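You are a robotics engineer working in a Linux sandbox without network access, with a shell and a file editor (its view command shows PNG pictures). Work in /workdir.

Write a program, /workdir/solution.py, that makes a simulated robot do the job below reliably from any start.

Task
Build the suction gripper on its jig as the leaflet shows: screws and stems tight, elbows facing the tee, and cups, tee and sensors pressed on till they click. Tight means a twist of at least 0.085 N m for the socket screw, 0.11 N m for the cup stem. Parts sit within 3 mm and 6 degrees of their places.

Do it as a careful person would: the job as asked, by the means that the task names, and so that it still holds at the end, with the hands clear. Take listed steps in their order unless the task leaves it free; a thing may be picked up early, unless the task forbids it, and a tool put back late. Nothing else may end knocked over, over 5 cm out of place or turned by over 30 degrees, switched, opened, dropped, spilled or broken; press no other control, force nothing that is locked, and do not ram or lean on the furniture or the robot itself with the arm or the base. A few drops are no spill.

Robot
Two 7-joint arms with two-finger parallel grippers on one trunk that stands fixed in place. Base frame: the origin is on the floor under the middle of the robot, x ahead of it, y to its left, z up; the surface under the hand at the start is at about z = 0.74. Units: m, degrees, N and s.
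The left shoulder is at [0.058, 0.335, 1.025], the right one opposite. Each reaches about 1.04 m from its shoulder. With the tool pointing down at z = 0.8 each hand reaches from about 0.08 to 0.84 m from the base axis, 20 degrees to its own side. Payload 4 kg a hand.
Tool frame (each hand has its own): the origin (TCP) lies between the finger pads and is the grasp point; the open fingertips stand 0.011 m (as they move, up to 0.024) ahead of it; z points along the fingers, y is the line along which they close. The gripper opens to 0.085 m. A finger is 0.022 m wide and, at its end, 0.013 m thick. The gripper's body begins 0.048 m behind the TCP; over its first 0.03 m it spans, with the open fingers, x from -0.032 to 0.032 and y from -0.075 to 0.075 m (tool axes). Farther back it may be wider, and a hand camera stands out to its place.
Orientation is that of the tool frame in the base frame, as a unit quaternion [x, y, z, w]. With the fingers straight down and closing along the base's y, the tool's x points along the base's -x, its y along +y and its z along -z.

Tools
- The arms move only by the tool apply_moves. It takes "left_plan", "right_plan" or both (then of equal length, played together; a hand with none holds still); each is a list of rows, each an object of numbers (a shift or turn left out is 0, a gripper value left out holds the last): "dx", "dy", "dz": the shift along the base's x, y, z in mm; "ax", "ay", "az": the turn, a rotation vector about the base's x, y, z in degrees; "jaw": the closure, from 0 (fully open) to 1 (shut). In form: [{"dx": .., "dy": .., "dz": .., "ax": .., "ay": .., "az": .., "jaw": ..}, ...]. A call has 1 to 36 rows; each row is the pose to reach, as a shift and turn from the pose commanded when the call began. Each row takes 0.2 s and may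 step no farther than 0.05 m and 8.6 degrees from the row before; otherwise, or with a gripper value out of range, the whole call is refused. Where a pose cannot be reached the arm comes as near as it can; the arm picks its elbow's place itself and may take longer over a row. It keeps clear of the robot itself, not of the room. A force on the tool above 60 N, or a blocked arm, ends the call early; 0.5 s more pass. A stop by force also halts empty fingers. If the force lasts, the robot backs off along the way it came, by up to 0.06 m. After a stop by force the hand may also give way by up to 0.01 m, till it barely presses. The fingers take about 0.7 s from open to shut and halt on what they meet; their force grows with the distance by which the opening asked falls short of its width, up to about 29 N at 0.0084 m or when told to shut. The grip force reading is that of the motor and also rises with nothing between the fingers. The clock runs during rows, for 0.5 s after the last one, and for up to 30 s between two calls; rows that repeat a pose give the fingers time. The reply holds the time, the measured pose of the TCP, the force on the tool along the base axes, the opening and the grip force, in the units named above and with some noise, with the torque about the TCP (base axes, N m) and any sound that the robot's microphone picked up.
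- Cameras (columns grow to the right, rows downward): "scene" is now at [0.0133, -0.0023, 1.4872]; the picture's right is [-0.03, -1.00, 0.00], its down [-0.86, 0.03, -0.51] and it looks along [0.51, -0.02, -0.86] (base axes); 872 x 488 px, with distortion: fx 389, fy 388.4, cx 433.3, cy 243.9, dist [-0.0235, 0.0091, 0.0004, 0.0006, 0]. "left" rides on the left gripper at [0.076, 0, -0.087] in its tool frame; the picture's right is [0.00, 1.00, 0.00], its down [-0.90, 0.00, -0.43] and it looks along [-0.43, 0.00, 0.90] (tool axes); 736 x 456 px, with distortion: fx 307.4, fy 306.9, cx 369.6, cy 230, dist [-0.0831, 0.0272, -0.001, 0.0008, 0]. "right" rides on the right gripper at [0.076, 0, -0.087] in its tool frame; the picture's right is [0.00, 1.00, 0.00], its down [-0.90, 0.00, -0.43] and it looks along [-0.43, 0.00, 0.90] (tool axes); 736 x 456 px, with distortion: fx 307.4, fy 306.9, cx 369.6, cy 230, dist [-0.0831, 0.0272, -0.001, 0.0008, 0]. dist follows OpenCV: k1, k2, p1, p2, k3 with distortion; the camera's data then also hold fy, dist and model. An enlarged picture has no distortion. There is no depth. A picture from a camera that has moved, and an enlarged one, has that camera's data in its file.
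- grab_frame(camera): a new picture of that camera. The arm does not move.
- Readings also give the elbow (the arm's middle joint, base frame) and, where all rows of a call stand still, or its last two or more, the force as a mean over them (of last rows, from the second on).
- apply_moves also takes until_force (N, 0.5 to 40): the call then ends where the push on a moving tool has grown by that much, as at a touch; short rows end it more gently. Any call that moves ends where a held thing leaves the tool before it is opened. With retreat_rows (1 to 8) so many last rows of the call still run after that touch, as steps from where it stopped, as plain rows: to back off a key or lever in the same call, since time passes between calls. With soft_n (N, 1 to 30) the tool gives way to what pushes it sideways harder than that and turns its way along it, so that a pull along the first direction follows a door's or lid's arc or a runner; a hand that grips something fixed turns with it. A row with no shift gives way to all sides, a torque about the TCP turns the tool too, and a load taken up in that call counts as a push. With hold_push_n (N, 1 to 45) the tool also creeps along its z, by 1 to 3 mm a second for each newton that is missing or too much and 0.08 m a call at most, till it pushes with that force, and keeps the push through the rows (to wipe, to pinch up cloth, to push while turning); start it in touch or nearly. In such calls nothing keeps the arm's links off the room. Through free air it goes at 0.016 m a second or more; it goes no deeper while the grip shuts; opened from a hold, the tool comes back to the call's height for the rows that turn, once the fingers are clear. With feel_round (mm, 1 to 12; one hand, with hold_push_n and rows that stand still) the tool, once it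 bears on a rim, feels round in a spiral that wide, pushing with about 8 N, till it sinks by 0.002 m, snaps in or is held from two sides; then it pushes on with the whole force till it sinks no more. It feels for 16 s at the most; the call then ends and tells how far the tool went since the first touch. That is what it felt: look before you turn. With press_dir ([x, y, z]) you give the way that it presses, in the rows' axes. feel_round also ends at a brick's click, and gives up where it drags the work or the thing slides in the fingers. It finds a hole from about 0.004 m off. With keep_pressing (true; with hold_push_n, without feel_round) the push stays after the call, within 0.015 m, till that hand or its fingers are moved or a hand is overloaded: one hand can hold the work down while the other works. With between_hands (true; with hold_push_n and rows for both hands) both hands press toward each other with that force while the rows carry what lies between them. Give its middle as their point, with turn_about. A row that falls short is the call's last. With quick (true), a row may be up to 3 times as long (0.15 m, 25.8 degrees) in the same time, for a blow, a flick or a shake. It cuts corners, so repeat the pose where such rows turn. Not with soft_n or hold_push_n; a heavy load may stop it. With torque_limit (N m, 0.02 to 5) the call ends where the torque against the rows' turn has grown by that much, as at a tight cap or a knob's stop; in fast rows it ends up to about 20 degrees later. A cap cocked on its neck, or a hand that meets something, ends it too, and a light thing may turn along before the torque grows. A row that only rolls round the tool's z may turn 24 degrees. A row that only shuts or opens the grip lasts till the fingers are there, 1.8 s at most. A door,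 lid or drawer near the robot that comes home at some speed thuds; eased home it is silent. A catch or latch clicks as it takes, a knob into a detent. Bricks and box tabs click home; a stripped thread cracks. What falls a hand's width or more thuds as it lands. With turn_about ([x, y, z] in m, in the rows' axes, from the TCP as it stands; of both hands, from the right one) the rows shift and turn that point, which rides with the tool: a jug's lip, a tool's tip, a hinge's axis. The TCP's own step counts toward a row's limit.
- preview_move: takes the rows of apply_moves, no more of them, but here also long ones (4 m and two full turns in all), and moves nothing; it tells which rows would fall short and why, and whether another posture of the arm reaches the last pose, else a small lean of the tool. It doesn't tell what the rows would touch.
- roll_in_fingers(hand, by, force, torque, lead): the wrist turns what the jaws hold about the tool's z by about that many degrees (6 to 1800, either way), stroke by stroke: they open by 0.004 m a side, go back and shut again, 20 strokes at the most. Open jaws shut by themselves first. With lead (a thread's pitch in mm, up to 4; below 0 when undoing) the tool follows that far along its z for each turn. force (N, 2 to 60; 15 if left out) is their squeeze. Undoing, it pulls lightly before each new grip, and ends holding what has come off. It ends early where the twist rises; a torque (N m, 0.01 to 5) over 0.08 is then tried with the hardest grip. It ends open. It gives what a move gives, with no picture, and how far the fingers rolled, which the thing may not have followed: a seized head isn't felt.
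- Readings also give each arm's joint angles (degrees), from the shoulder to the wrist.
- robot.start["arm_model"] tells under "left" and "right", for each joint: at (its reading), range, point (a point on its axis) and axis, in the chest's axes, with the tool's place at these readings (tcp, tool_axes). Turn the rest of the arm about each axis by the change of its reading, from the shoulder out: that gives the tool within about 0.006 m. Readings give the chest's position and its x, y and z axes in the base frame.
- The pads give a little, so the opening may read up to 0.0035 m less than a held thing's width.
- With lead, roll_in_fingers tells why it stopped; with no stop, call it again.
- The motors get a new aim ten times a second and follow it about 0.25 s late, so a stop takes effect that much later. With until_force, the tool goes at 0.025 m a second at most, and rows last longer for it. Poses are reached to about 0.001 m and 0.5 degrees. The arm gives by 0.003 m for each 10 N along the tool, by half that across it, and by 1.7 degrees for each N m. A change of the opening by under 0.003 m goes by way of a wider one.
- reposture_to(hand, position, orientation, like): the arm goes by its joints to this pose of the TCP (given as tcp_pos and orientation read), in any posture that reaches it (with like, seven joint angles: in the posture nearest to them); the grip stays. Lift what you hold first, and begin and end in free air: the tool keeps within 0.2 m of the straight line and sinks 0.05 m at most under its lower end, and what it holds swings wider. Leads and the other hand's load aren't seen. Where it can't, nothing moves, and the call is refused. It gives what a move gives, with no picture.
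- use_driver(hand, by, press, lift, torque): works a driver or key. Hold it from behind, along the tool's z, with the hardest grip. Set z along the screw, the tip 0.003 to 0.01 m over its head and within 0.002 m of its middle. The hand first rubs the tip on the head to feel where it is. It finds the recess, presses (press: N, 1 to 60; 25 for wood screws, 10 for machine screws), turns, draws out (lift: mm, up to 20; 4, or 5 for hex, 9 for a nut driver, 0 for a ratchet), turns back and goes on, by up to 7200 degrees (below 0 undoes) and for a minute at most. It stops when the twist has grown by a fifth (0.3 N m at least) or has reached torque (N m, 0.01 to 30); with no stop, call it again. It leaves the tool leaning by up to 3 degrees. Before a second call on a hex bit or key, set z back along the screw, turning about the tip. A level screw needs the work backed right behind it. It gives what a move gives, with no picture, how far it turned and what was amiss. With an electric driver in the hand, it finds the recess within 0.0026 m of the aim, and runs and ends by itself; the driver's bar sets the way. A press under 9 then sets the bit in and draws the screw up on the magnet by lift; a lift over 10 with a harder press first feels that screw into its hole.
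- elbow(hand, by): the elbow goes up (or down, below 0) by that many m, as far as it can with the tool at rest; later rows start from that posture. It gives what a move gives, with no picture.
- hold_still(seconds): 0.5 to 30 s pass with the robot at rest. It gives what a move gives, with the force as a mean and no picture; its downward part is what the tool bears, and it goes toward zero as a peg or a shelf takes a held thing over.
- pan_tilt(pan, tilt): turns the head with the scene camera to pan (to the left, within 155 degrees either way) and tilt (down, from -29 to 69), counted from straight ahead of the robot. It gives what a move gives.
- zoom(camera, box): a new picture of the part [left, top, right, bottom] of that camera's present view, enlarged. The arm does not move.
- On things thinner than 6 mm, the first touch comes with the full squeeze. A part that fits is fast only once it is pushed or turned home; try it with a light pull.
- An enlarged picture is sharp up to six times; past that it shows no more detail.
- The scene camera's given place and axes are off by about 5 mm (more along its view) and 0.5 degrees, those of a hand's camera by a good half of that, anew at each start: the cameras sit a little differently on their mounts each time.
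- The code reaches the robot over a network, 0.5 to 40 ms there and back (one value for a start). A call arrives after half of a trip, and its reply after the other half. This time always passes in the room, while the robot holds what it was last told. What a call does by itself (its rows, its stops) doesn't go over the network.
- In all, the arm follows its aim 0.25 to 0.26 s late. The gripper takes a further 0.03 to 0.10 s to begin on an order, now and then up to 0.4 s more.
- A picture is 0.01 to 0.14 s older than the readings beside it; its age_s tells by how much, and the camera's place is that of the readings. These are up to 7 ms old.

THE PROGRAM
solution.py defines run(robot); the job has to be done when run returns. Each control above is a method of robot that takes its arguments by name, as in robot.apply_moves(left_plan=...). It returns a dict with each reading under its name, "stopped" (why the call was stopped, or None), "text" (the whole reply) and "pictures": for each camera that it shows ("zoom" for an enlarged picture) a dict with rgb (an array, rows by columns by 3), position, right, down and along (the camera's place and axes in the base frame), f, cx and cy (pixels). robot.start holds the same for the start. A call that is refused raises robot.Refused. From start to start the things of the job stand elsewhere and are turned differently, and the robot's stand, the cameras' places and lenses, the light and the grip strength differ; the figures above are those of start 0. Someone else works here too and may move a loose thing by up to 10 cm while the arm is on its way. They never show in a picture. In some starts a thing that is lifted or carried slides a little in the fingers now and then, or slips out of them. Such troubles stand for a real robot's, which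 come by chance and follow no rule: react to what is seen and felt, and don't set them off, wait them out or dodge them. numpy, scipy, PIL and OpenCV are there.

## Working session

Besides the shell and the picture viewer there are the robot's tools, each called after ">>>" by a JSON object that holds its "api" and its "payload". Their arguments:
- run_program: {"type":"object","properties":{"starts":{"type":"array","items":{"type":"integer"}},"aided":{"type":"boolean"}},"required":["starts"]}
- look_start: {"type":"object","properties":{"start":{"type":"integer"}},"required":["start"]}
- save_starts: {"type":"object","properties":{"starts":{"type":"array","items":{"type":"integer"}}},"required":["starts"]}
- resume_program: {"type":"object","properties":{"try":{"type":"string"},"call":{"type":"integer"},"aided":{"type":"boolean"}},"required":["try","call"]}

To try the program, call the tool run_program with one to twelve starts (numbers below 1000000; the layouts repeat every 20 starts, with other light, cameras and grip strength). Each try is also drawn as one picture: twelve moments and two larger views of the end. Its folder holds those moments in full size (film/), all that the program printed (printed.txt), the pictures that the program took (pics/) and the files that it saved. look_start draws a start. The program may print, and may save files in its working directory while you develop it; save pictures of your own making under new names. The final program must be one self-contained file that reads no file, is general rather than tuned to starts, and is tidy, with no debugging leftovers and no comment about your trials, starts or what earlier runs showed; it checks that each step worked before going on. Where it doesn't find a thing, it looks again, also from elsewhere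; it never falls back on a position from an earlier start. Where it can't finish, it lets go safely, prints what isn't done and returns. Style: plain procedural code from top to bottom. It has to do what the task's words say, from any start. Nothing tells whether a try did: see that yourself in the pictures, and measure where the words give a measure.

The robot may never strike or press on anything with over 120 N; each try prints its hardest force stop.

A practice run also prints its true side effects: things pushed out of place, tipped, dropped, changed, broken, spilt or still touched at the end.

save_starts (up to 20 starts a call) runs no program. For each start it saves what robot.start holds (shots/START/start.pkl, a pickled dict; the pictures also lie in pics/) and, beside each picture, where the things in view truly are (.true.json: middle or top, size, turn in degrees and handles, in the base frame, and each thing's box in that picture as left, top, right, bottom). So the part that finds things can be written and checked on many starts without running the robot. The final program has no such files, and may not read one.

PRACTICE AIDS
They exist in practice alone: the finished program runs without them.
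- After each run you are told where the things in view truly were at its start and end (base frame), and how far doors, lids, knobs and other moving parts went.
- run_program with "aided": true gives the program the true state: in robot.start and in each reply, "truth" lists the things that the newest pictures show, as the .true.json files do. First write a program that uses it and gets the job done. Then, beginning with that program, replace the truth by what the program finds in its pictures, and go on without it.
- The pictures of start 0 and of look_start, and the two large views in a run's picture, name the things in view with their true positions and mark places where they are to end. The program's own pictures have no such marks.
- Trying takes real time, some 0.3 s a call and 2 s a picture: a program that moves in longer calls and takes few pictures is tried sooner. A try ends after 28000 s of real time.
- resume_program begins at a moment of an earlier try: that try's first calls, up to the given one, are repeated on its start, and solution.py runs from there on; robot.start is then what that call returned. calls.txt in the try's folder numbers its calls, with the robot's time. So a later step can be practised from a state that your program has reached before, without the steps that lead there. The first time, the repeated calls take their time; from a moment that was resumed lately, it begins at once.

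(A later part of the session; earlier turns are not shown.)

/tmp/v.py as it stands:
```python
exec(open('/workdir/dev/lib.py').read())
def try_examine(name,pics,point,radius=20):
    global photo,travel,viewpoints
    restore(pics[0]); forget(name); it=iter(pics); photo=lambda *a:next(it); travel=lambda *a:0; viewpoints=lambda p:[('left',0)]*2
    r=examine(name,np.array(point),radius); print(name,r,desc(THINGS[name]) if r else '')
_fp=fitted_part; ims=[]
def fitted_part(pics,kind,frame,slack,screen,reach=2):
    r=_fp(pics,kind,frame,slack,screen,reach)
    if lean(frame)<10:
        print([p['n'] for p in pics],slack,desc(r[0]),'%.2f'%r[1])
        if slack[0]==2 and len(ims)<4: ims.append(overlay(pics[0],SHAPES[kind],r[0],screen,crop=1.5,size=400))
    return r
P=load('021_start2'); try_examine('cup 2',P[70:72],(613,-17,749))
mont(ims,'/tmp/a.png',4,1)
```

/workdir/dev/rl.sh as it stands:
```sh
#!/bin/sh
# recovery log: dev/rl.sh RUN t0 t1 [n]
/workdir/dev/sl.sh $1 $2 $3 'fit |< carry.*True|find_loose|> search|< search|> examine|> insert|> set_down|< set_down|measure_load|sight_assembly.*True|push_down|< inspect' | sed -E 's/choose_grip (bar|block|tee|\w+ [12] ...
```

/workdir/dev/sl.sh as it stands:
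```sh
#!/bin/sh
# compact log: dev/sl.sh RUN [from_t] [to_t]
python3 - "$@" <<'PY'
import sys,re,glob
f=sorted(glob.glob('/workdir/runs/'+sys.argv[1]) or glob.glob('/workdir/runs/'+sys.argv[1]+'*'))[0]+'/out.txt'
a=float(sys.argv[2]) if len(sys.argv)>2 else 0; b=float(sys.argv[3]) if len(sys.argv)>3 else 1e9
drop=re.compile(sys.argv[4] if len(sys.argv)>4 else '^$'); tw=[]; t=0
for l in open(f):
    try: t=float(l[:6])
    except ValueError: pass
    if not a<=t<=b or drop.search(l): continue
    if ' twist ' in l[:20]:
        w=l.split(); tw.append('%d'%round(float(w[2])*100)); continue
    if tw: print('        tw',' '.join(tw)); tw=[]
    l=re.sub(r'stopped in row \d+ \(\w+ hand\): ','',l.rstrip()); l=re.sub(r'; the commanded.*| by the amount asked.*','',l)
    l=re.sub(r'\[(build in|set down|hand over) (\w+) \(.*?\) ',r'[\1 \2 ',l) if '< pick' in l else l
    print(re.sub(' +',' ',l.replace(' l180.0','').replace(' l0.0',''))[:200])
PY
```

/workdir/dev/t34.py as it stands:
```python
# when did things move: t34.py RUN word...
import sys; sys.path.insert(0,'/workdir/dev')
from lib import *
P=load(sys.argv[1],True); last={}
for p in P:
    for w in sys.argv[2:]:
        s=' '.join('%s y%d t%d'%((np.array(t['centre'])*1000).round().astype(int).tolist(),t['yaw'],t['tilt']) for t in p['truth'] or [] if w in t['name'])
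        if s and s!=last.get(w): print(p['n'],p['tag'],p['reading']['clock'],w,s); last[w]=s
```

```bash
cd /workdir; ls; ls runs 2>/dev/null | tail -30
```

```text
__pycache__
dev
mont.py
pics
runs
shots
solution.py
src
start0
stats.py
v
v.png
026_start40
026_start41
026_start42
026_start43
026_start44
026_start45
026_start46
026_start47
026_start48
026_start49
026_start50
026_start51
027_start1
027_start12
027_start14
027_start3
028_start12
029_start32
030_start52
030_start53
030_start54
030_start55
030_start56
030_start57
030_start58
030_start59
030_start60
030_start61
030_start62
030_start63
```

```bash
cd /workdir; python3 dev/ev.py 030 2>&1 | tail -120
```

```text
/workdir/dev/ev.py:22: SyntaxWarning: invalid escape sequence '\['
  for k,v in (('left the tool','LEFT'),('< look.*False','lookF'),('> search','search'),('> push_out','PUSH'),('FORCED','F!'),('FAILED','FAILED'),('< examine = \[0\.','exF'),('> hand_over','ho'),('< hand_over = False','hoF'),('> set_down','sd'),('tighten = False','TIGHTF'),('choose_grip.*= None','gripNone'),('feel_round','feel'),('start_thread.*False','threadF'),('till_click.*False','clickF'),('seen_on_assembly.*= None','unseen'),('sight_assembly.*= False','noasm'),('thud','thud'),('crack','CRACK'),('blocked|60 N','BLOCK'),('< pick.*False','pickF')):
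030_start52 1020s bl:69[2tries] do1:23 do2:34 ba:23 sc1:163[202°] sc2:136[204°] st1:87[-7°] st2:135[LEFT,insF,search,-7°] el1:40 el2:31 sp1:29 sp2:26 cu1:28[2tries] cu2:23 te:45 se1:29 se2:35 ask el=-0.99 ask el=0.61 ask ba=1.50 ask ba=0.37 | The gripper is built.
030_start53 1100s bl:67 do1:35 do2:24 ba:23 sc1:218[LEFT,204°] sc2:130[233°] st1:93[-10°] st2:97[3tries,-8°] el1:41 el2:28 sp1:30 sp2:24 cu1:36 cu2:38 te:44 se1:29 se2:43 ask el=-0.02 ask el=0.46 ask ba=-0.86 ask ba=-0.04 | The gripper is built.
030_start54 939s bl:62 do1:37 do2:23 ba:25 sc1:122[203°] sc2:125[210°] st1:94[-8°] st2:99[9°] el1:39 el2:29 sp1:28 sp2:26 cu1:23 cu2:26 te:47 se1:31 se2:35 ask el=0.03 ask el=-0.52 ask ba=0.77 ask ba=-0.38 | The gripper is built.
030_start55 1124s bl:71[2tries] do1:38 do2:157[LEFT,insF,search,exF,sd,search,ho] ba:36 sc1:115[LEFT,200°] sc2:170[207°] st1:89[-8°] st2:88[-5°] el1:37 el2:30 sp1:29 sp2:26 cu1:22 cu2:25 te:53[2tries] se1:28 se2:47 ask el=0.85 ask el=0.10 ask ba=-0.81 ask ba=-0.36 | The gripper is built.
030_start56 1118s bl:67 do1:34 do2:22 ba:30 sc1:194[135°] sc2:129[LEFT,205°] st1:93[-7°] st2:94[2tries,-9°] el1:38 el2:135[sd,search] sp1:35 sp2:25 cu1:24 cu2:25 te:44 se1:28 se2:34 ask el=0.93 ask el=-1.81 ask ba=1.39 ask ba=0.46 | The gripper is built.
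030_start57 1045s bl:84[feel,3tries] do1:34 do2:23 ba:23 sc1:145[197°] sc2:127[209°] st1:111[-5°] st2:84[-6°] el1:42 el2:35 sp1:75[sd,search] sp2:25 cu1:24 cu2:24 te:47 se1:32 se2:33 ask el=-0.74 ask el=-0.52 ask ba=-1.67 ask ba=0.31 | The gripper is built.
030_start58 1432s bl:66 do1:38 do2:23 ba:25 sc1:280[207°] sc2:174[2tries,207°] st1:88[-6°] st2:90[2tries,-4°] el1:107[sd,search] el2:77[lookF,pickF,search] sp1:26 sp2:26 cu1:24 cu2:25 te:46 se1:33 se2:211[clickF2,2tries,insF,sd,search,ho,2tries] ask el=0.55 ask el=-1.00 ask ba=-1.30 ask ba=-0.29 | The gripper is built.
030_start59 1416s bl:115[LEFT,insF,search] do1:34 do2:22 ba:23 sc1:265[212°] sc2:400[feel,threadF5,7tries,insF,sd,search,LEFT,209°] st1:103[-4°] st2:84[-6°] el1:39 el2:39 sp1:43 sp2:25 cu1:23 cu2:22 te:45 se1:32 se2:37 ask el=0.63 ask el=-0.53 ask ba=-1.72 ask ba=-0.05 | The gripper is built.
030_start60 1112s bl:64 do1:34 do2:22 ba:25 sc1:191[203°] sc2:171[LEFT,211°] st1:130[feel,3tries,-4°] st2:95[-4°] el1:42 el2:37 sp1:28 sp2:24 cu1:35 cu2:24 te:44 se1:31 se2:43 ask el=0.47 ask el=-0.64 ask ba=-0.95 ask ba=-0.49 | The gripper is built.
030_start61 1032s bl:66 do1:34 do2:22 ba:24 sc1:141[208°] sc2:140[214°] st1:95[-9°] st2:91[-5°] el1:42 el2:37 sp1:35 sp2:39 cu1:23 cu2:25 te:45 se1:37 se2:38 ask el=0.78 ask el=0.13 ask ba=-1.00 ask ba=-0.37 | The gripper is built.
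030_start62 3003s bl:67 do1:38 do2:23 ba:25 sc1:175[206°] sc2:121[206°] st1:101[7°] st2:319[LEFT,threadF,2tries,insF,unseen2,search,exF,ho,-2°] el1:95[sd,search,exF] el2:36 sp1:26 sp2:1947[feel,3tries,unseen4,search,exF27,pickF,lookF,pickF,search,exF33,search,exF22] | STOPPED BY RuntimeError('dev time cap')
030_start63 985s bl:66 do1:35 do2:22 ba:25 sc1:161[209°] sc2:117[215°] st1:94[-4°] st2:88[-5°] el1:28 el2:37 sp1:28 sp2:25 cu1:25 cu2:25 te:51[2tries] se1:30 se2:43 ask el=0.65 ask el=-0.95 ask ba=-0.91 ask ba=-1.31 ask ba=-0.63 | The gripper is built.
```

```bash
cd /workdir; dev/rl.sh 030_start62 1030 1500 150 | cut -c1-220; python3 dev/t34.py 030_start62 spacer | tail -30
```

```text
1037 look right spacer 1 = True (288 -119 740 y0) TRUE [-0, 0, 0] y-4 t0
1041 pick spacer 1 [build in right 15 14] = True
1041 way_out right = [[0, 0, 4] [0, 0, 14]]
1053 ! #486 right (410 -57 879 y90 l179) F [-1, 0, 1] op 16 force
1053 insert = True
1055 seen_on_assembly pic68 spacer 1 = (411 -54 855 y90) seat (411 -54 855 y90) TRUE [-1, -0, -0] y12 t0
1055 build_in = True 3s
1055 > build_in #489 spacer 2
1055 choose ...
1062 look right spacer 2 = True (519 -246 740 y-0) TRUE [-0, 0, 0] y171 t0
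1066 pick spacer 2 [build in right 15 14] = True
1066 way_out right = [[0, 0, 4] [0, 0, 14]]
1077 ! #502 right (411 51 900 y90 l179) F [0, -0, 1] op 15 force
1083 ! #507 right (410 55 896 y90 l179) F [0, -0, 1] op 15 force
1085 ! #508 right (410 55 896 y90 l179) F [-0, -0, 1] op 15 force
1092 ! #513 right (410 59 900 y89 l162) F [-0, 0, 1] op 15 force
1107 ! #514 right (406 47 883 y89 l162) F [0, -0, 2] op 15 it sank and bears again, or is held from two sides one {'hold_push_n': 9, 'feel_r
1107 insert = True 3s
1109 seen_on_assembly pic73 spacer 2 = None seat (411 54 855 y90) TRUE [-5, -12, -0] y-125 t8
1124 seen_on_assembly pic74 spacer 2 = None seat (411 54 855 y90) TRUE [-5, -12, -0] y-125 t8
1131 seen_on_assembly pic75 spacer 2 = None seat (409 54 855 y90) TRUE [-3, -12, -0] y-125 t8
1139 seen_on_assembly pic76 spacer 2 = None seat (409 54 855 y90) TRUE [-3, -12, -0] y-125 t8
1150 spots [pic77] [515, 39, 746] [431, 39, 836]
1161 examine = [0 (518 20 747 y-75 l90)] TRUE [-111, 16, 112] y-125 t8 4s
1178 examine = [0 (423 42 830 y0)] TRUE [-17, -0, 25] y-125 t8 7s
1193 spots [pic82 pic83 pic84 pic85 pic86 pic87] [403, -39, 836] [409, 93, 836]
1212 examine = [0 (414 -37 830 y0)] TRUE [-3, -18, 25] y13 t0 6s
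1232 examine = [0 (402 87 763 y92 l89)] TRUE [3, -50, 96] y-125 t8 6s
1245 spots [pic92] [509, 71, 746] [431, 47, 836]
1256 examine = [0 (481 64 747 y12 l90)] TRUE [-80, -23, 112] y-125 t8 4s
1264 spots [pic95]
1271 spots [pic96] [305, 68, 746] [389, 44, 836] [419, -40, 836] [419, 38, 836] [266, -43, 746] [266, 41, 746]
1289 examine = [0 (280 72 740 y-0)] TRUE [125, -30, 115] y-125 t8 4s
1307 examine = [0 (388 44 837 y1 l90)] TRUE [12, -2, 22] y-125 t8 6s
1323 examine = [0 (411 -36 837 y-90 l90)] TRUE [-0, -23, 22] y13 t0 6s
1348 examine = [0 (429 42 837 y177 l90)] TRUE [-18, -0, 22] y-125 t8 8s
1369 examine = [0 (250 -24 747 y-176 l90)] TRUE [156, -30, 112] y13 t0 5s
1387 examine = [0 (250 51 747 y-177 l90)] TRUE [151, -9, 112] y-125 t8 3s
1387 spots [pic82 pic83 pic84 pic85 pic86 pic87] [253, -24, 746] [256, 42, 746] [253, -54, 746] [256, 6, 746] [262, 438, 746] [508, 447, 746
1405 examine = [0 (249 -24 747 y176 l90)] TRUE [156, -30, 112] y13 t0 3s
1422 examine = [0 (249 -69 747 y175 l90)] TRUE [156, 14, 112] y13 t0 4s
1440 examine = [0 (250 8 748 y-3 l89)] TRUE [150, 33, 111] y-125 t8 3s
1459 examine = [0 (271 460 747 y89 l90)] TRUE [134, -413, 112] y-125 t8 2s
1475 examine = [0 (520 460 747 y91 l90)] TRUE [-114, -413, 112] y-125 t8 3s
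1483 spots [pic119] [416, 24, 836] [266, -9, 746] [410, -6, 836] [389, -96, 836] [380, -99, 746] [398, 63, 836]
0 calibrate 5.7 spacer [519, -246, 745] y171 t0 [288, -119, 745] y-4 t0
67 view_of 1047.1 spacer [519, -246, 745] y171 t0 [412, -55, 887] y12 t0
68 view_of 1055.2 spacer [519, -246, 745] y171 t0 [410, -55, 860] y12 t0
70 view_of 1073.7 spacer [411, 53, 880] y-117 t1 [410, -55, 860] y12 t0
71 view_of 1079.6 spacer [410, 52, 884] y-124 t16 [411, -55, 860] y12 t0
72 view_of 1088.3 spacer [410, 53, 883] y-124 t15 [410, -55, 860] y12 t0
73 view_of 1109.5 spacer [406, 42, 860] y-125 t8 [411, -55, 860] y13 t0
```

```bash
cd /workdir; cat src/h_building.py src/z_run.py
```

```text
# ---------------------------------------------------------------- building in

def landmarks(point):
    """The assembly as a shape with only those edges near the point that have no play: no fittings, no hexagons."""
    edges = np.vstack([BODIES[name]["edges"] for name in BUILT if kind_of(name) in ("block", "dowel", "bar", "stem")])
    x, y, z = (edges[:, :3] - (*point[:2], TABLE + PARTS["stem"].seat)).T
    return dict(joined(*(BODIES[name] for name in BUILT)), skin=NOTHING["skin"],
                edges=edges[(np.hypot(x, y) < 75) & (abs(z - 14.5) > 6.5)])


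def sight_assembly(picture, name, screen):
    """Finds in a hand's picture what the part goes on. Notes the assembly's pose, and tells whether it was seen."""
    base, on_jig = STATE["assembly"], name in ("block", "bar")
    shape = BODIES["jig"] if on_jig else landmarks(seat_of(name)[:3, 3])
    screen = joined(screen, *(BODIES[other] for other in (BUILT if on_jig else ["jig"])))
    shape, turns = placed(shape, inv(base)), [0] if on_jig else np.arange(-4.5, 4.6, 0.5)
    guesses = [nudged(base, turn=(0, 0, angle)) for angle in turns]
    guess, _ = best_match(picture, shape, guesses, grid(3, 0.75), 1, screen)
    seen, share = fitted([picture], shape, guess, (1.6, 1.6, 0.5, 0.1, 0.1, 3), screen, 1.5, base)
    if share < 0.35:
        guess, _ = best_match(picture, shape, guesses, grid(30, 1.5), 1.5, screen)
        seen, share = fitted([picture], shape, guess, (1.6, 1.6, 0.5, 0.1, 0.1, 3), screen, 2)
        share -= 0.2
    if share > 0.35 and on_jig:
        put("jig", seen @ inv(base) @ THINGS["jig"])
        note_assembly(seen @ pose(yaw=-turn_between(base, seen)[2]))
    elif share > 0.35:
        note_assembly(seen)
    return share > 0.35


def view_of(hand, name):
    """A picture of the part's place on the assembly."""
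    part = PARTS[kind_of(name)]
    return photo(hand, seat_of(name, part.entry - part.seat)[:3, 3], 210 if name in ("block", "bar") else 130)


def push_down(depth, force):
    hand = LOAD["hand"]
    glide(hand, nudged(AIMS[hand][0], (0, 0, -depth)), step=1.2, until_force=force)


def is_fast(hand):
    """Tries the held part with a light pull."""
    start = AIMS[hand][0]
    for _ in range(7):
        play(hand, [row((0, 0, 0.9))] * 3)
        if reading(hand, "mean force")[2] < -1.8:
            glide(hand, start)
            return True
    return False


def press_till_click(hand):
    most = 0.7 * float(reading(hand, "gripper_force"))
    for force in np.linspace(8, most, 5):
        if STATE["clicked"] or not holding():
            break
        play(hand, [row()] * 5, hold_push_n=force)
    return STATE["clicked"] or (holding() and is_fast(hand))


def about(hand, point):
    return ((point - AIMS[hand][0][:3, 3]) / 1000).tolist()


def start_thread(hand):
    """Gives the held part its first turn under a light push, and tells whether the thread has caught."""
    start = AIMS[hand][0]
    angle = np.clip((160 - SIDE[hand] * reading(hand, "joint angles")[6]) / 0.9, 60, 295)
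    play(hand, [row(turn=(0, 0, -angle * part)) for part in np.linspace(0, 1, 37)[1:]],
         hold_push_n=4, turn_about=about(hand, load_pose()[:3, 3]))
    if holding() and is_fast(hand):
        return True
    follow(hand, route(AIMS[hand][0], nudged(start, (0, 0, 14)), spin=-turn_between(start, AIMS[hand][0])[2] % 360))
    return False


def tool_over(name, turn, height):
    """The tool's pose with the held part that high over its entry.

    The end of the bar dips when a sensor is pressed into it, so a sensor leans outward by as much.
    """
    part = PARTS[kind_of(name)]
    dip = 2.5 * np.sign(STEPS[name][0]) * (kind_of(name) == "sensor")
    return seat_of(name, part.entry - part.seat + height) @ pose(pitch=dip) @ pose(yaw=turn) @ inv(LOAD["pose"])


def insert():
    """Brings the held part to its seat and puts it in: home, clicked, or with its thread caught."""
    name, hand = LOAD["name"], LOAD["hand"]
    kind = kind_of(name)
    part = PARTS[kind]
    depth = part.entry - part.seat
    turn = placing(hand, name, LOAD["pose"], LOAD["width"])
    if turn is None or not carry(tool_over(name, turn, 9)):
        return False
    STATE["clicked"], presses = False, 0
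    for attempt in range(7):
        if not holding() or presses == 2:
            return False
        picture = view_of(hand, name)
        measure_load(picture)
        if lean(LOAD["pose"]) < 150 or not sight_assembly(picture, name, load_screen(picture)):
            return False
        entry = seat_of(name, depth)
        glide(hand, tool_over(name, turn, 3))
        push_down(depth + 5, 4 if kind == "cup" else 5)
        sunk = entry[2, 3] - load_pose()[2, 3]
        if sunk < -1.5:
            for key in ("pose", "prior"):
                LOAD[key] = nudged(LOAD[key], (0, 0, -sunk))
        elif sunk < part.inside and attempt >= 2 and holding():
            play(hand, [row()] * 3, hold_push_n=6 if kind == "cup" else 9, feel_round=3)
        elif 3 < sunk < depth - 1.5 and kind not in THREADS and holding():
            push_down(depth + 2 - sunk, 8)
        if STATE["clicked"] or not holding():
            return STATE["clicked"]
        if entry[2, 3] - load_pose()[2, 3] >= part.inside:
            if kind not in FASTENED or (start_thread(hand) if kind in THREADS else press_till_click(hand)):
                return True
            presses += kind in CLICKING
        start = AIMS[hand][0]
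        glide(hand, nudged(start, (0, 0, entry[2, 3] + 9 - load_pose()[2, 3])), step=4)
        glide(hand, tool_over(name, turn, 9))
    return False


def rolling(angle):
    """Rows that roll a tool that points down, counter-clockwise as seen from above."""
    count = int(abs(angle) / 24) + 1
    return [row(turn=(0, 0, angle * part)) for part in np.arange(1, count + 1) / count]


def run_down(hand, name):
    """Turns a part down its thread in long strokes, with a grip so light that it slips at the end.

    At a screw the fingertips keep just over the dowels, and so lose its head shortly before it is home.
    """
    kind, width = kind_of(name), top_width(name)
    height = TABLE + (94.2 if kind == "screw" else PARTS[kind].entry + PARTS[kind].grip - 3)
    set_opening(hand, width + 8)
    glide(hand, downward(*seat_of(name)[:2, 3], height + tip(width), tool_yaw(tool(hand))))
    for _ in range(THREADS[kind].strokes):
        back = rolling(np.clip(SIDE[hand] * reading(hand, "joint angles")[6] + 150, 10, 320))
        play(hand, back + [dict(back[-1], jaw=jaw(width - 6))])
        stroke = rolling(-300)
        if opening(hand) < width - 3 or play(hand, stroke + [dict(stroke[-1], jaw=jaw(width + 8))])["stopped"]:
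            break
    set_opening(hand, width + 8)
    glide(hand, nudged(AIMS[hand][0], (0, 0, 4)))
    play(hand, rolling(SIDE[hand] * reading(hand, "joint angles")[6]))


def twist(hand, axis):
    """The twist in N m with which the gripped part resists being tightened."""
    lever = np.array(about(hand, axis))
    return (reading(hand, "ft_torque") - np.cross(lever, reading(hand, "wrist_force")))[2]


def surely_over(twists, least):
    """Tells whether the last few noisy readings show a twist over the least one."""
    return any(np.mean(twists[-count:]) > least + 0.065 / np.sqrt(count) for count in range(1, len(twists) + 1))


def tighten(hand, name):
    """Tightens a screw by its head or a stem by its hexagon, and tells whether the twist was reached.

    The screw is held off the middle of the pads and turned in short strokes, as the dowels stand beside it.
    """
    kind, seat = kind_of(name), seat_of(name)
    width, spare, height, aside, sweep, pace = (9, 7, 14.8, 7, 52, 5) if kind == "screw" else (18, 10, 14.5, 0, 100, 3)
    facing = wrapped(heading(seat[:3, 0]) - tool_yaw(tool(hand)), 180) + tool_yaw(tool(hand))
    level = downward(*seat[:2, 3], seat[2, 3] + height + tip(width), facing)
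    level = level @ pose(x=aside * np.sign(level[:3, 0] @ (seat[:3, 3] - STATE["assembly"][:3, 3])))
    centre = pose(*seat[:3, 3])
    set_opening(hand, width + spare)
    glide(hand, at_height(centre @ pose(yaw=sweep / 2) @ inv(centre) @ level, tool(hand)[2, 3]))
    for stroke in range(40):
        left = sweep - 7 * (stroke % 3)
        glide(hand, centre @ pose(yaw=left - sweep / 2) @ inv(centre) @ level, step=6)
        if not close_on(hand, width):
            break
        reply = play(hand, [row(turn=(0, 0, -angle)) for angle in np.linspace(0, left, left // pace + 1)[1:]],
                     turn_about=about(hand, seat[:3, 3]), torque_limit=THREADS[kind].tight)
        twists = []
        while reply["stopped"] and turn_between(level, tool(hand))[2] > -sweep / 2 and len(twists) < 50:
            play(hand, [row(turn=(0, 0, -2.5))], turn_about=about(hand, seat[:3, 3]))
            twists.append(twist(hand, seat[:3, 3]))
            if surely_over(twists, THREADS[kind].tight + 0.012):
                return True
        set_opening(hand, width + spare)
    return False


def seen_on_assembly(picture, name):
    """The part's pose at or over its seat, as a hand's picture shows it; None if it does not."""
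    kind = kind_of(name)
    own = placed(fingers(picture["opening"]), picture["tool"])
    if not sight_assembly(picture, name, joined(own, placed(SHAPES[kind], seat_of(name)))):
        return None
    seat = seat_of(name)
    screen = hiding(picture, seat[:3, 3], [name])
    lifts = np.outer(np.arange(-1, PARTS[kind].entry - PARTS[kind].seat + 2), (0, 0, 1))
    span = 0 if kind in ROUND else 30 if kind in ("stem", "elbow") else 6
    turns = np.linspace(-span, span, 1 + 2 * int(span * size_of(kind) / 200))
    frame, score = best_match(picture, SHAPES[kind], [nudged(seat, turn=(0, 0, a)) for a in turns], lifts, 1, screen)
    leeway = 2 if name in ("block", "bar") else 0.4
    frame, share = fitted([picture], SHAPES[kind], frame, (leeway, leeway, 1, 0.5, 0.5, 4), screen, 1.5 + leeway)
    return frame if fit_of(kind, score, share) > 0.66 else None


def is_home(name, frame):
    return frame is not None and frame[2, 3] < seat_of(name)[2, 3] + 2.5


def inspect(hand, name, views):
    """The part's pose at or over its seat, or None. Looks from so many other sides too till it is seen home."""
    frame = seen_on_assembly(view_of(hand, name), name)
    top = seat_of(name, SHAPES[kind_of(name)]["corners"][:, 2].max() + 2)[:3, 3]
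    for hand, goal in itertools.islice(viewpoints(top), views):
        if is_home(name, frame):
            break
        travel(hand, goal, WIDE)
        seen = seen_on_assembly(view_of(hand, name), name)
        frame = frame if seen is None else seen
    return frame


def let_go():
    withdraw(LOAD["hand"], 28 if kind_of(LOAD["name"]) == "stem" else LOAD["width"] + 9)


def screw_home(hand, name):
    """Turns in a part whose thread has caught, and tells whether it stays in its seat."""
    run_down(hand, name)
    for _ in range(2):
        if tighten(hand, name):
            return True
        let_go()
        if seen_on_assembly(view_of(hand, name), name) is None:
            return False
    FLAWS.append(f"{name} could not be shown to be tight")
    return True


def fetch_and_insert(name, grip):
    """Does with a gripped part what the grip was chosen for. Tells whether it went into its seat."""
    in_seat = grip.use == "build in" and norm((load_pose() - seat_of(name))[:2, 3]) < 3
    if in_seat and kind_of(name) in FASTENED and is_fast(grip.hand):
        return True
    lift(grip.hand, [(0, 0, 14)] if in_seat else way_out(grip.hand))
    return (grip.use == "build in" or (grip.use == "hand over" and hand_over())) and insert()


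def bring_home(name, grip):
    """Goes on with a gripped part till it has left the fingers. Tells whether it then sits in its place."""
    kind, done = kind_of(name), fetch_and_insert(name, grip)
    hand = LOAD["hand"]
    LAST_SEEN[name] = np.array([*load_pose()[:2, 3], TABLE + 20])
    if not done and holding():
        set_down()
        return False
    if not done and norm((load_pose() - seat_of(name))[:2, 3]) > 25:
        return False
    done = done and (kind not in THREADS or screw_home(hand, name))
    let_go()
    if done and kind in FASTENED:
        return True
    frame = inspect(hand, name, 3 if done else 1)
    if frame is not None:
        put(name, frame)
    return kind not in FASTENED and is_home(name, frame)


def build_in(name):
    """Fetches a part from wherever it is and builds it in. Tells whether it sits in its place."""
    tried, failures = [], []
    for _ in range(24):
        if name not in THINGS and not (search(name, failures) or search(name, [])):
            return False
        grip = choose_grip(name, tried)
        if grip is None:
            if not (push_out(name) or clear_away(name)):
                forget(name)
            tried.clear()
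            continue
        tried.append(grip)
        if not pick(name, grip):
            failures.append(LAST_SEEN[name])
        elif bring_home(name, grip):
            BUILT.append(name)
            note_assembly(THINGS[name] if name in ("block", "bar") else STATE["assembly"])
            return True
    return False


# ---------------------------------------------------------------- the last touches

def pinch(place, width):
    """Shuts the fingers lightly across a thing, which swings it into line. The place is that of the fingertips."""
    goals = [(hand, place @ pose(yaw=yaw, pitch=180) @ pose(z=-tip(width))) for hand in HANDS for yaw in (0, 180)]
    for hand, goal in sorted(goals, key=lambda pair: -SIDE[pair[0]] * place[1, 3]):
        if posture(hand, goal) is not None and travel(hand, goal @ pose(z=-60), width + 18):
            glide(hand, goal, step=5, until_force=6)
            if arrived(hand, goal):
                set_opening(hand, width - 3)
            withdraw(hand, width + 18, 60)
            return


def askew(name):
    """By how much a part is turned from its place, or for the bar from the jig; None if it is not seen there."""
    for hand, goal in itertools.islice(viewpoints(seat_of(name, 45)[:3, 3]), 4):
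        travel(hand, goal, WIDE)
        frame = seen_on_assembly(view_of(hand, name), name)
        if is_home(name, frame):
            wanted = THINGS["jig"] if name == "bar" else seat_of(name)
            return wrapped(heading(frame[:3, 0]) - heading(wanted[:3, 0]), PARTS[kind_of(name)].period)
    return None


def line_up(name, allowed):
    """Turns the bar square to the jig, which leaves it some play, or an elbow to face the tee."""
    turn = askew(name)
    for _ in range(4):
        if turn is None or abs(turn) < allowed:
            break
        if name == "bar":
            pinch(THINGS["jig"] @ pose(84, 0, PARTS["bar"].seat + 2), 44)
        else:
            pinch(seat_of(name) @ pose(26, 0, 4), 12)
        turn = askew(name)
    if turn is None or abs(turn) > 1.7 * allowed:
        FLAWS.append(f"{name} could not be shown to be in line")


def build():
    if survey() and all(build_in(name) for name in STEPS):
        for name, allowed in (("elbow 1", 3), ("elbow 2", 3), ("bar", 0.7)):
            line_up(name, allowed)


def run(robot):
    STATE["robot"] = robot
    act("hold_still", seconds=0.5)
    for hand in HANDS:
        note_aim(hand)
    try:
        build()
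    except robot.Refused as refusal:
        FLAWS.append(f"a move was refused ({refusal})")
    if LOAD and holding():
        set_down()
    for hand in HANDS:
        park(hand)
    undone = FLAWS + [f"{name} is not built in" for name in STEPS if name not in BUILT]
    print("Not done: " + "; ".join(undone) if undone else "The gripper is built.")
```

```bash
cd /workdir; cat dev/v.py dev/crop.py | head -80; dev/sl.sh 030_start62 1060 1112 'zzzz' | cut -c1-200
```

```text
# view pics: dev/v.py RUN 'i j k' [cols] [scale] [o: overlay]
import sys; sys.path.insert(0,'/workdir/dev')
from lib import *
P=load(sys.argv[1]); ims=[]
for i in map(int,sys.argv[2].split()):
    p=P[i]; restore(p); im=p['rgb'].copy()
    if len(sys.argv)>5:
        for n,T in THINGS.items():
            if n not in('neighbour','leaflet'): im=overlay(p,SHAPES[kind_of(n)],T,others(T[:3,3],100,[n]),im)
        if LOAD and p['source']==LOAD['hand'] and p['opening']<LOAD['width']+2: im=overlay(p,SHAPES[kind_of(LOAD['name'])],p['tool']@LOAD['pose'],im=im,col=(0,255,255))
    s=float(sys.argv[4]) if len(sys.argv)>4 else 1
    ims.append(label(cv2.resize(im,(int(736*s),int(456*s)),interpolation=cv2.INTER_AREA),'%d %s'%(i,p['tag'])))
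c=int(sys.argv[3]) if len(sys.argv)>3 else 2
while len(ims)%c: ims.append(ims[0]*0)
cv2.imwrite('/workdir/v.png',np.vstack([np.hstack(ims[i:i+c]) for i in range(0,len(ims),c)])[...,::-1])
# dev/crop.py run:x,y,z[:pic[:span]] ... -> v.png crops round a point
import sys; sys.path.insert(0,'/workdir/dev')
from lib import *
ims=[]; C={}
for a in sys.argv[1:]:
    w=a.split(':'); P=C.setdefault(w[0],None) or load(w[0]); C[w[0]]=P; pos=np.array(w[1].split(','),float)
    p=P[int(w[2])]; c=project(p,pos); k=300/(float(w[3] if len(w)>3 else 110)*pixels_per_mm(p,pos))
    ims.append(label(cv2.warpAffine(p['rgb'],np.array([[k,0,150-c[0]*k],[0,k,150-c[1]*k]]),(300,300)),w[0][-2:]+' pic%s %s'%(w[2],p['tag'][:9])))
while len(ims)%4: ims.append(ims[0]*0)
cv2.imwrite('/workdir/v.png',np.vstack([np.hstack(ims[i:i+4]) for i in range(0,len(ims),4)])[...,::-1])
1062.4 fit matched pic69 (519.2 -246.2 740.0 y-0.2) 1.47
1062.4 < look right spacer 2 = True (519.2 -246.2 740.0 y-0.2) TRUE [-0.2, 0.2, 0.0] y171.0 t0
1066.6 < pick spacer 2 [build in right 15.84 14] = True
1066.6 < way_out right = [[0, 0, 4] [0, 0, 14]]
1068.2 > insert #498
1073.7 < carry (411.0 55.6 907.8 y90.0) = True
1073.7 fit measure_load [pic70] share 0.54
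1073.7 fit measure_load [pic70] share 0.58
1073.7 < measure_load pic70 = None (2.2 0.0 25.9 y15.0 l179.9) prior (0.3 -0.0 25.8 y15.0) TRUE [-0.1, -4.5, -6.4] y-117.0 t1
1073.7 fit sight_assembly [pic70] share 0.92
1073.7 < sight_assembly pic70 spacer 2 . = True
1077.3 ! #502 right (411.8 51.4 900.5 y90.1 l179.9) F [0.3, -0.5, 1.0] op 15.90 force
1077.3 < push_down 22.50 5 = None foot (411.8 53.6 874.6 y75.1 l0.2)
1079.6 fit measure_load [pic71] share 0.47
1079.6 fit measure_load [pic71] share 0.63
1079.6 < measure_load pic71 = None (0.8 -0.0 27.4 y15.0) prior (0.3 -0.0 27.3 y15.0) TRUE [0.4, -0.7, -3.5] y-124.0 t16
1079.6 fit sight_assembly [pic71] share 0.79
1079.6 < sight_assembly pic71 spacer 2 . = True
1083.7 ! #507 right (410.4 55.1 896.4 y90.1 l179.9) F [0.3, -0.2, 1.8] op 15.60 force
1083.7 < push_down 22.50 5 = None foot (410.3 55.9 869.0 y75.1 l0.1)
1085.8 ! #508 right (410.2 55.4 896.9 y90.2 l179.7) F [-0.9, -0.1, 1.4] op 15.60 force
1085.8 < push_down 15.54 8 = None foot (410.3 56.2 869.5 y75.2 l0.3)
1088.3 fit measure_load [pic72] share 0.38
1088.3 fit measure_load [pic72] share 0.62
1088.3 < measure_load pic72 = None (3.2 0.0 26.9 y15.7 l162.5) prior (3.1 -0.0 26.9 y15.7 l162.0) TRUE [0.4, -2.3, -4.0] y-124.0 t15
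1088.3 fit sight_assembly [pic72] share 0.82
1088.3 < sight_assembly pic72 spacer 2 . = True
1092.3 ! #513 right (410.2 59.3 900.7 y89.9 l162.6) F [-0.2, 0.2, 1.2] op 15.60 force
1092.3 < push_down 22.50 5 = None foot (410.1 54.3 874.1 y74.8 l0.2)
1107.4 ! #514 right (406.9 47.2 883.4 y89.8 l162.7) F [0.0, -0.1, 2.3] op 15.60 it sank and bears again, or is held from two sides one {'hold_push_n': 9.0, 'feel_round': 3.0}
1107.4 < insert = True 3s
1109.5 fit sight_assembly [pic73] share 0.93
1109.5 < sight_assembly pic73 spacer 2 . = True
1109.5 fit match seen_on_assembly 0.08
1109.5 fit seen_on_assembly [pic73] share 0.34
1109.5 < seen_on_assembly pic73 spacer 2 = None seat (411.0 54.1 855.5 y90.6) TRUE [-5.0, -12.1, -0.5] y-125.0 t8
```

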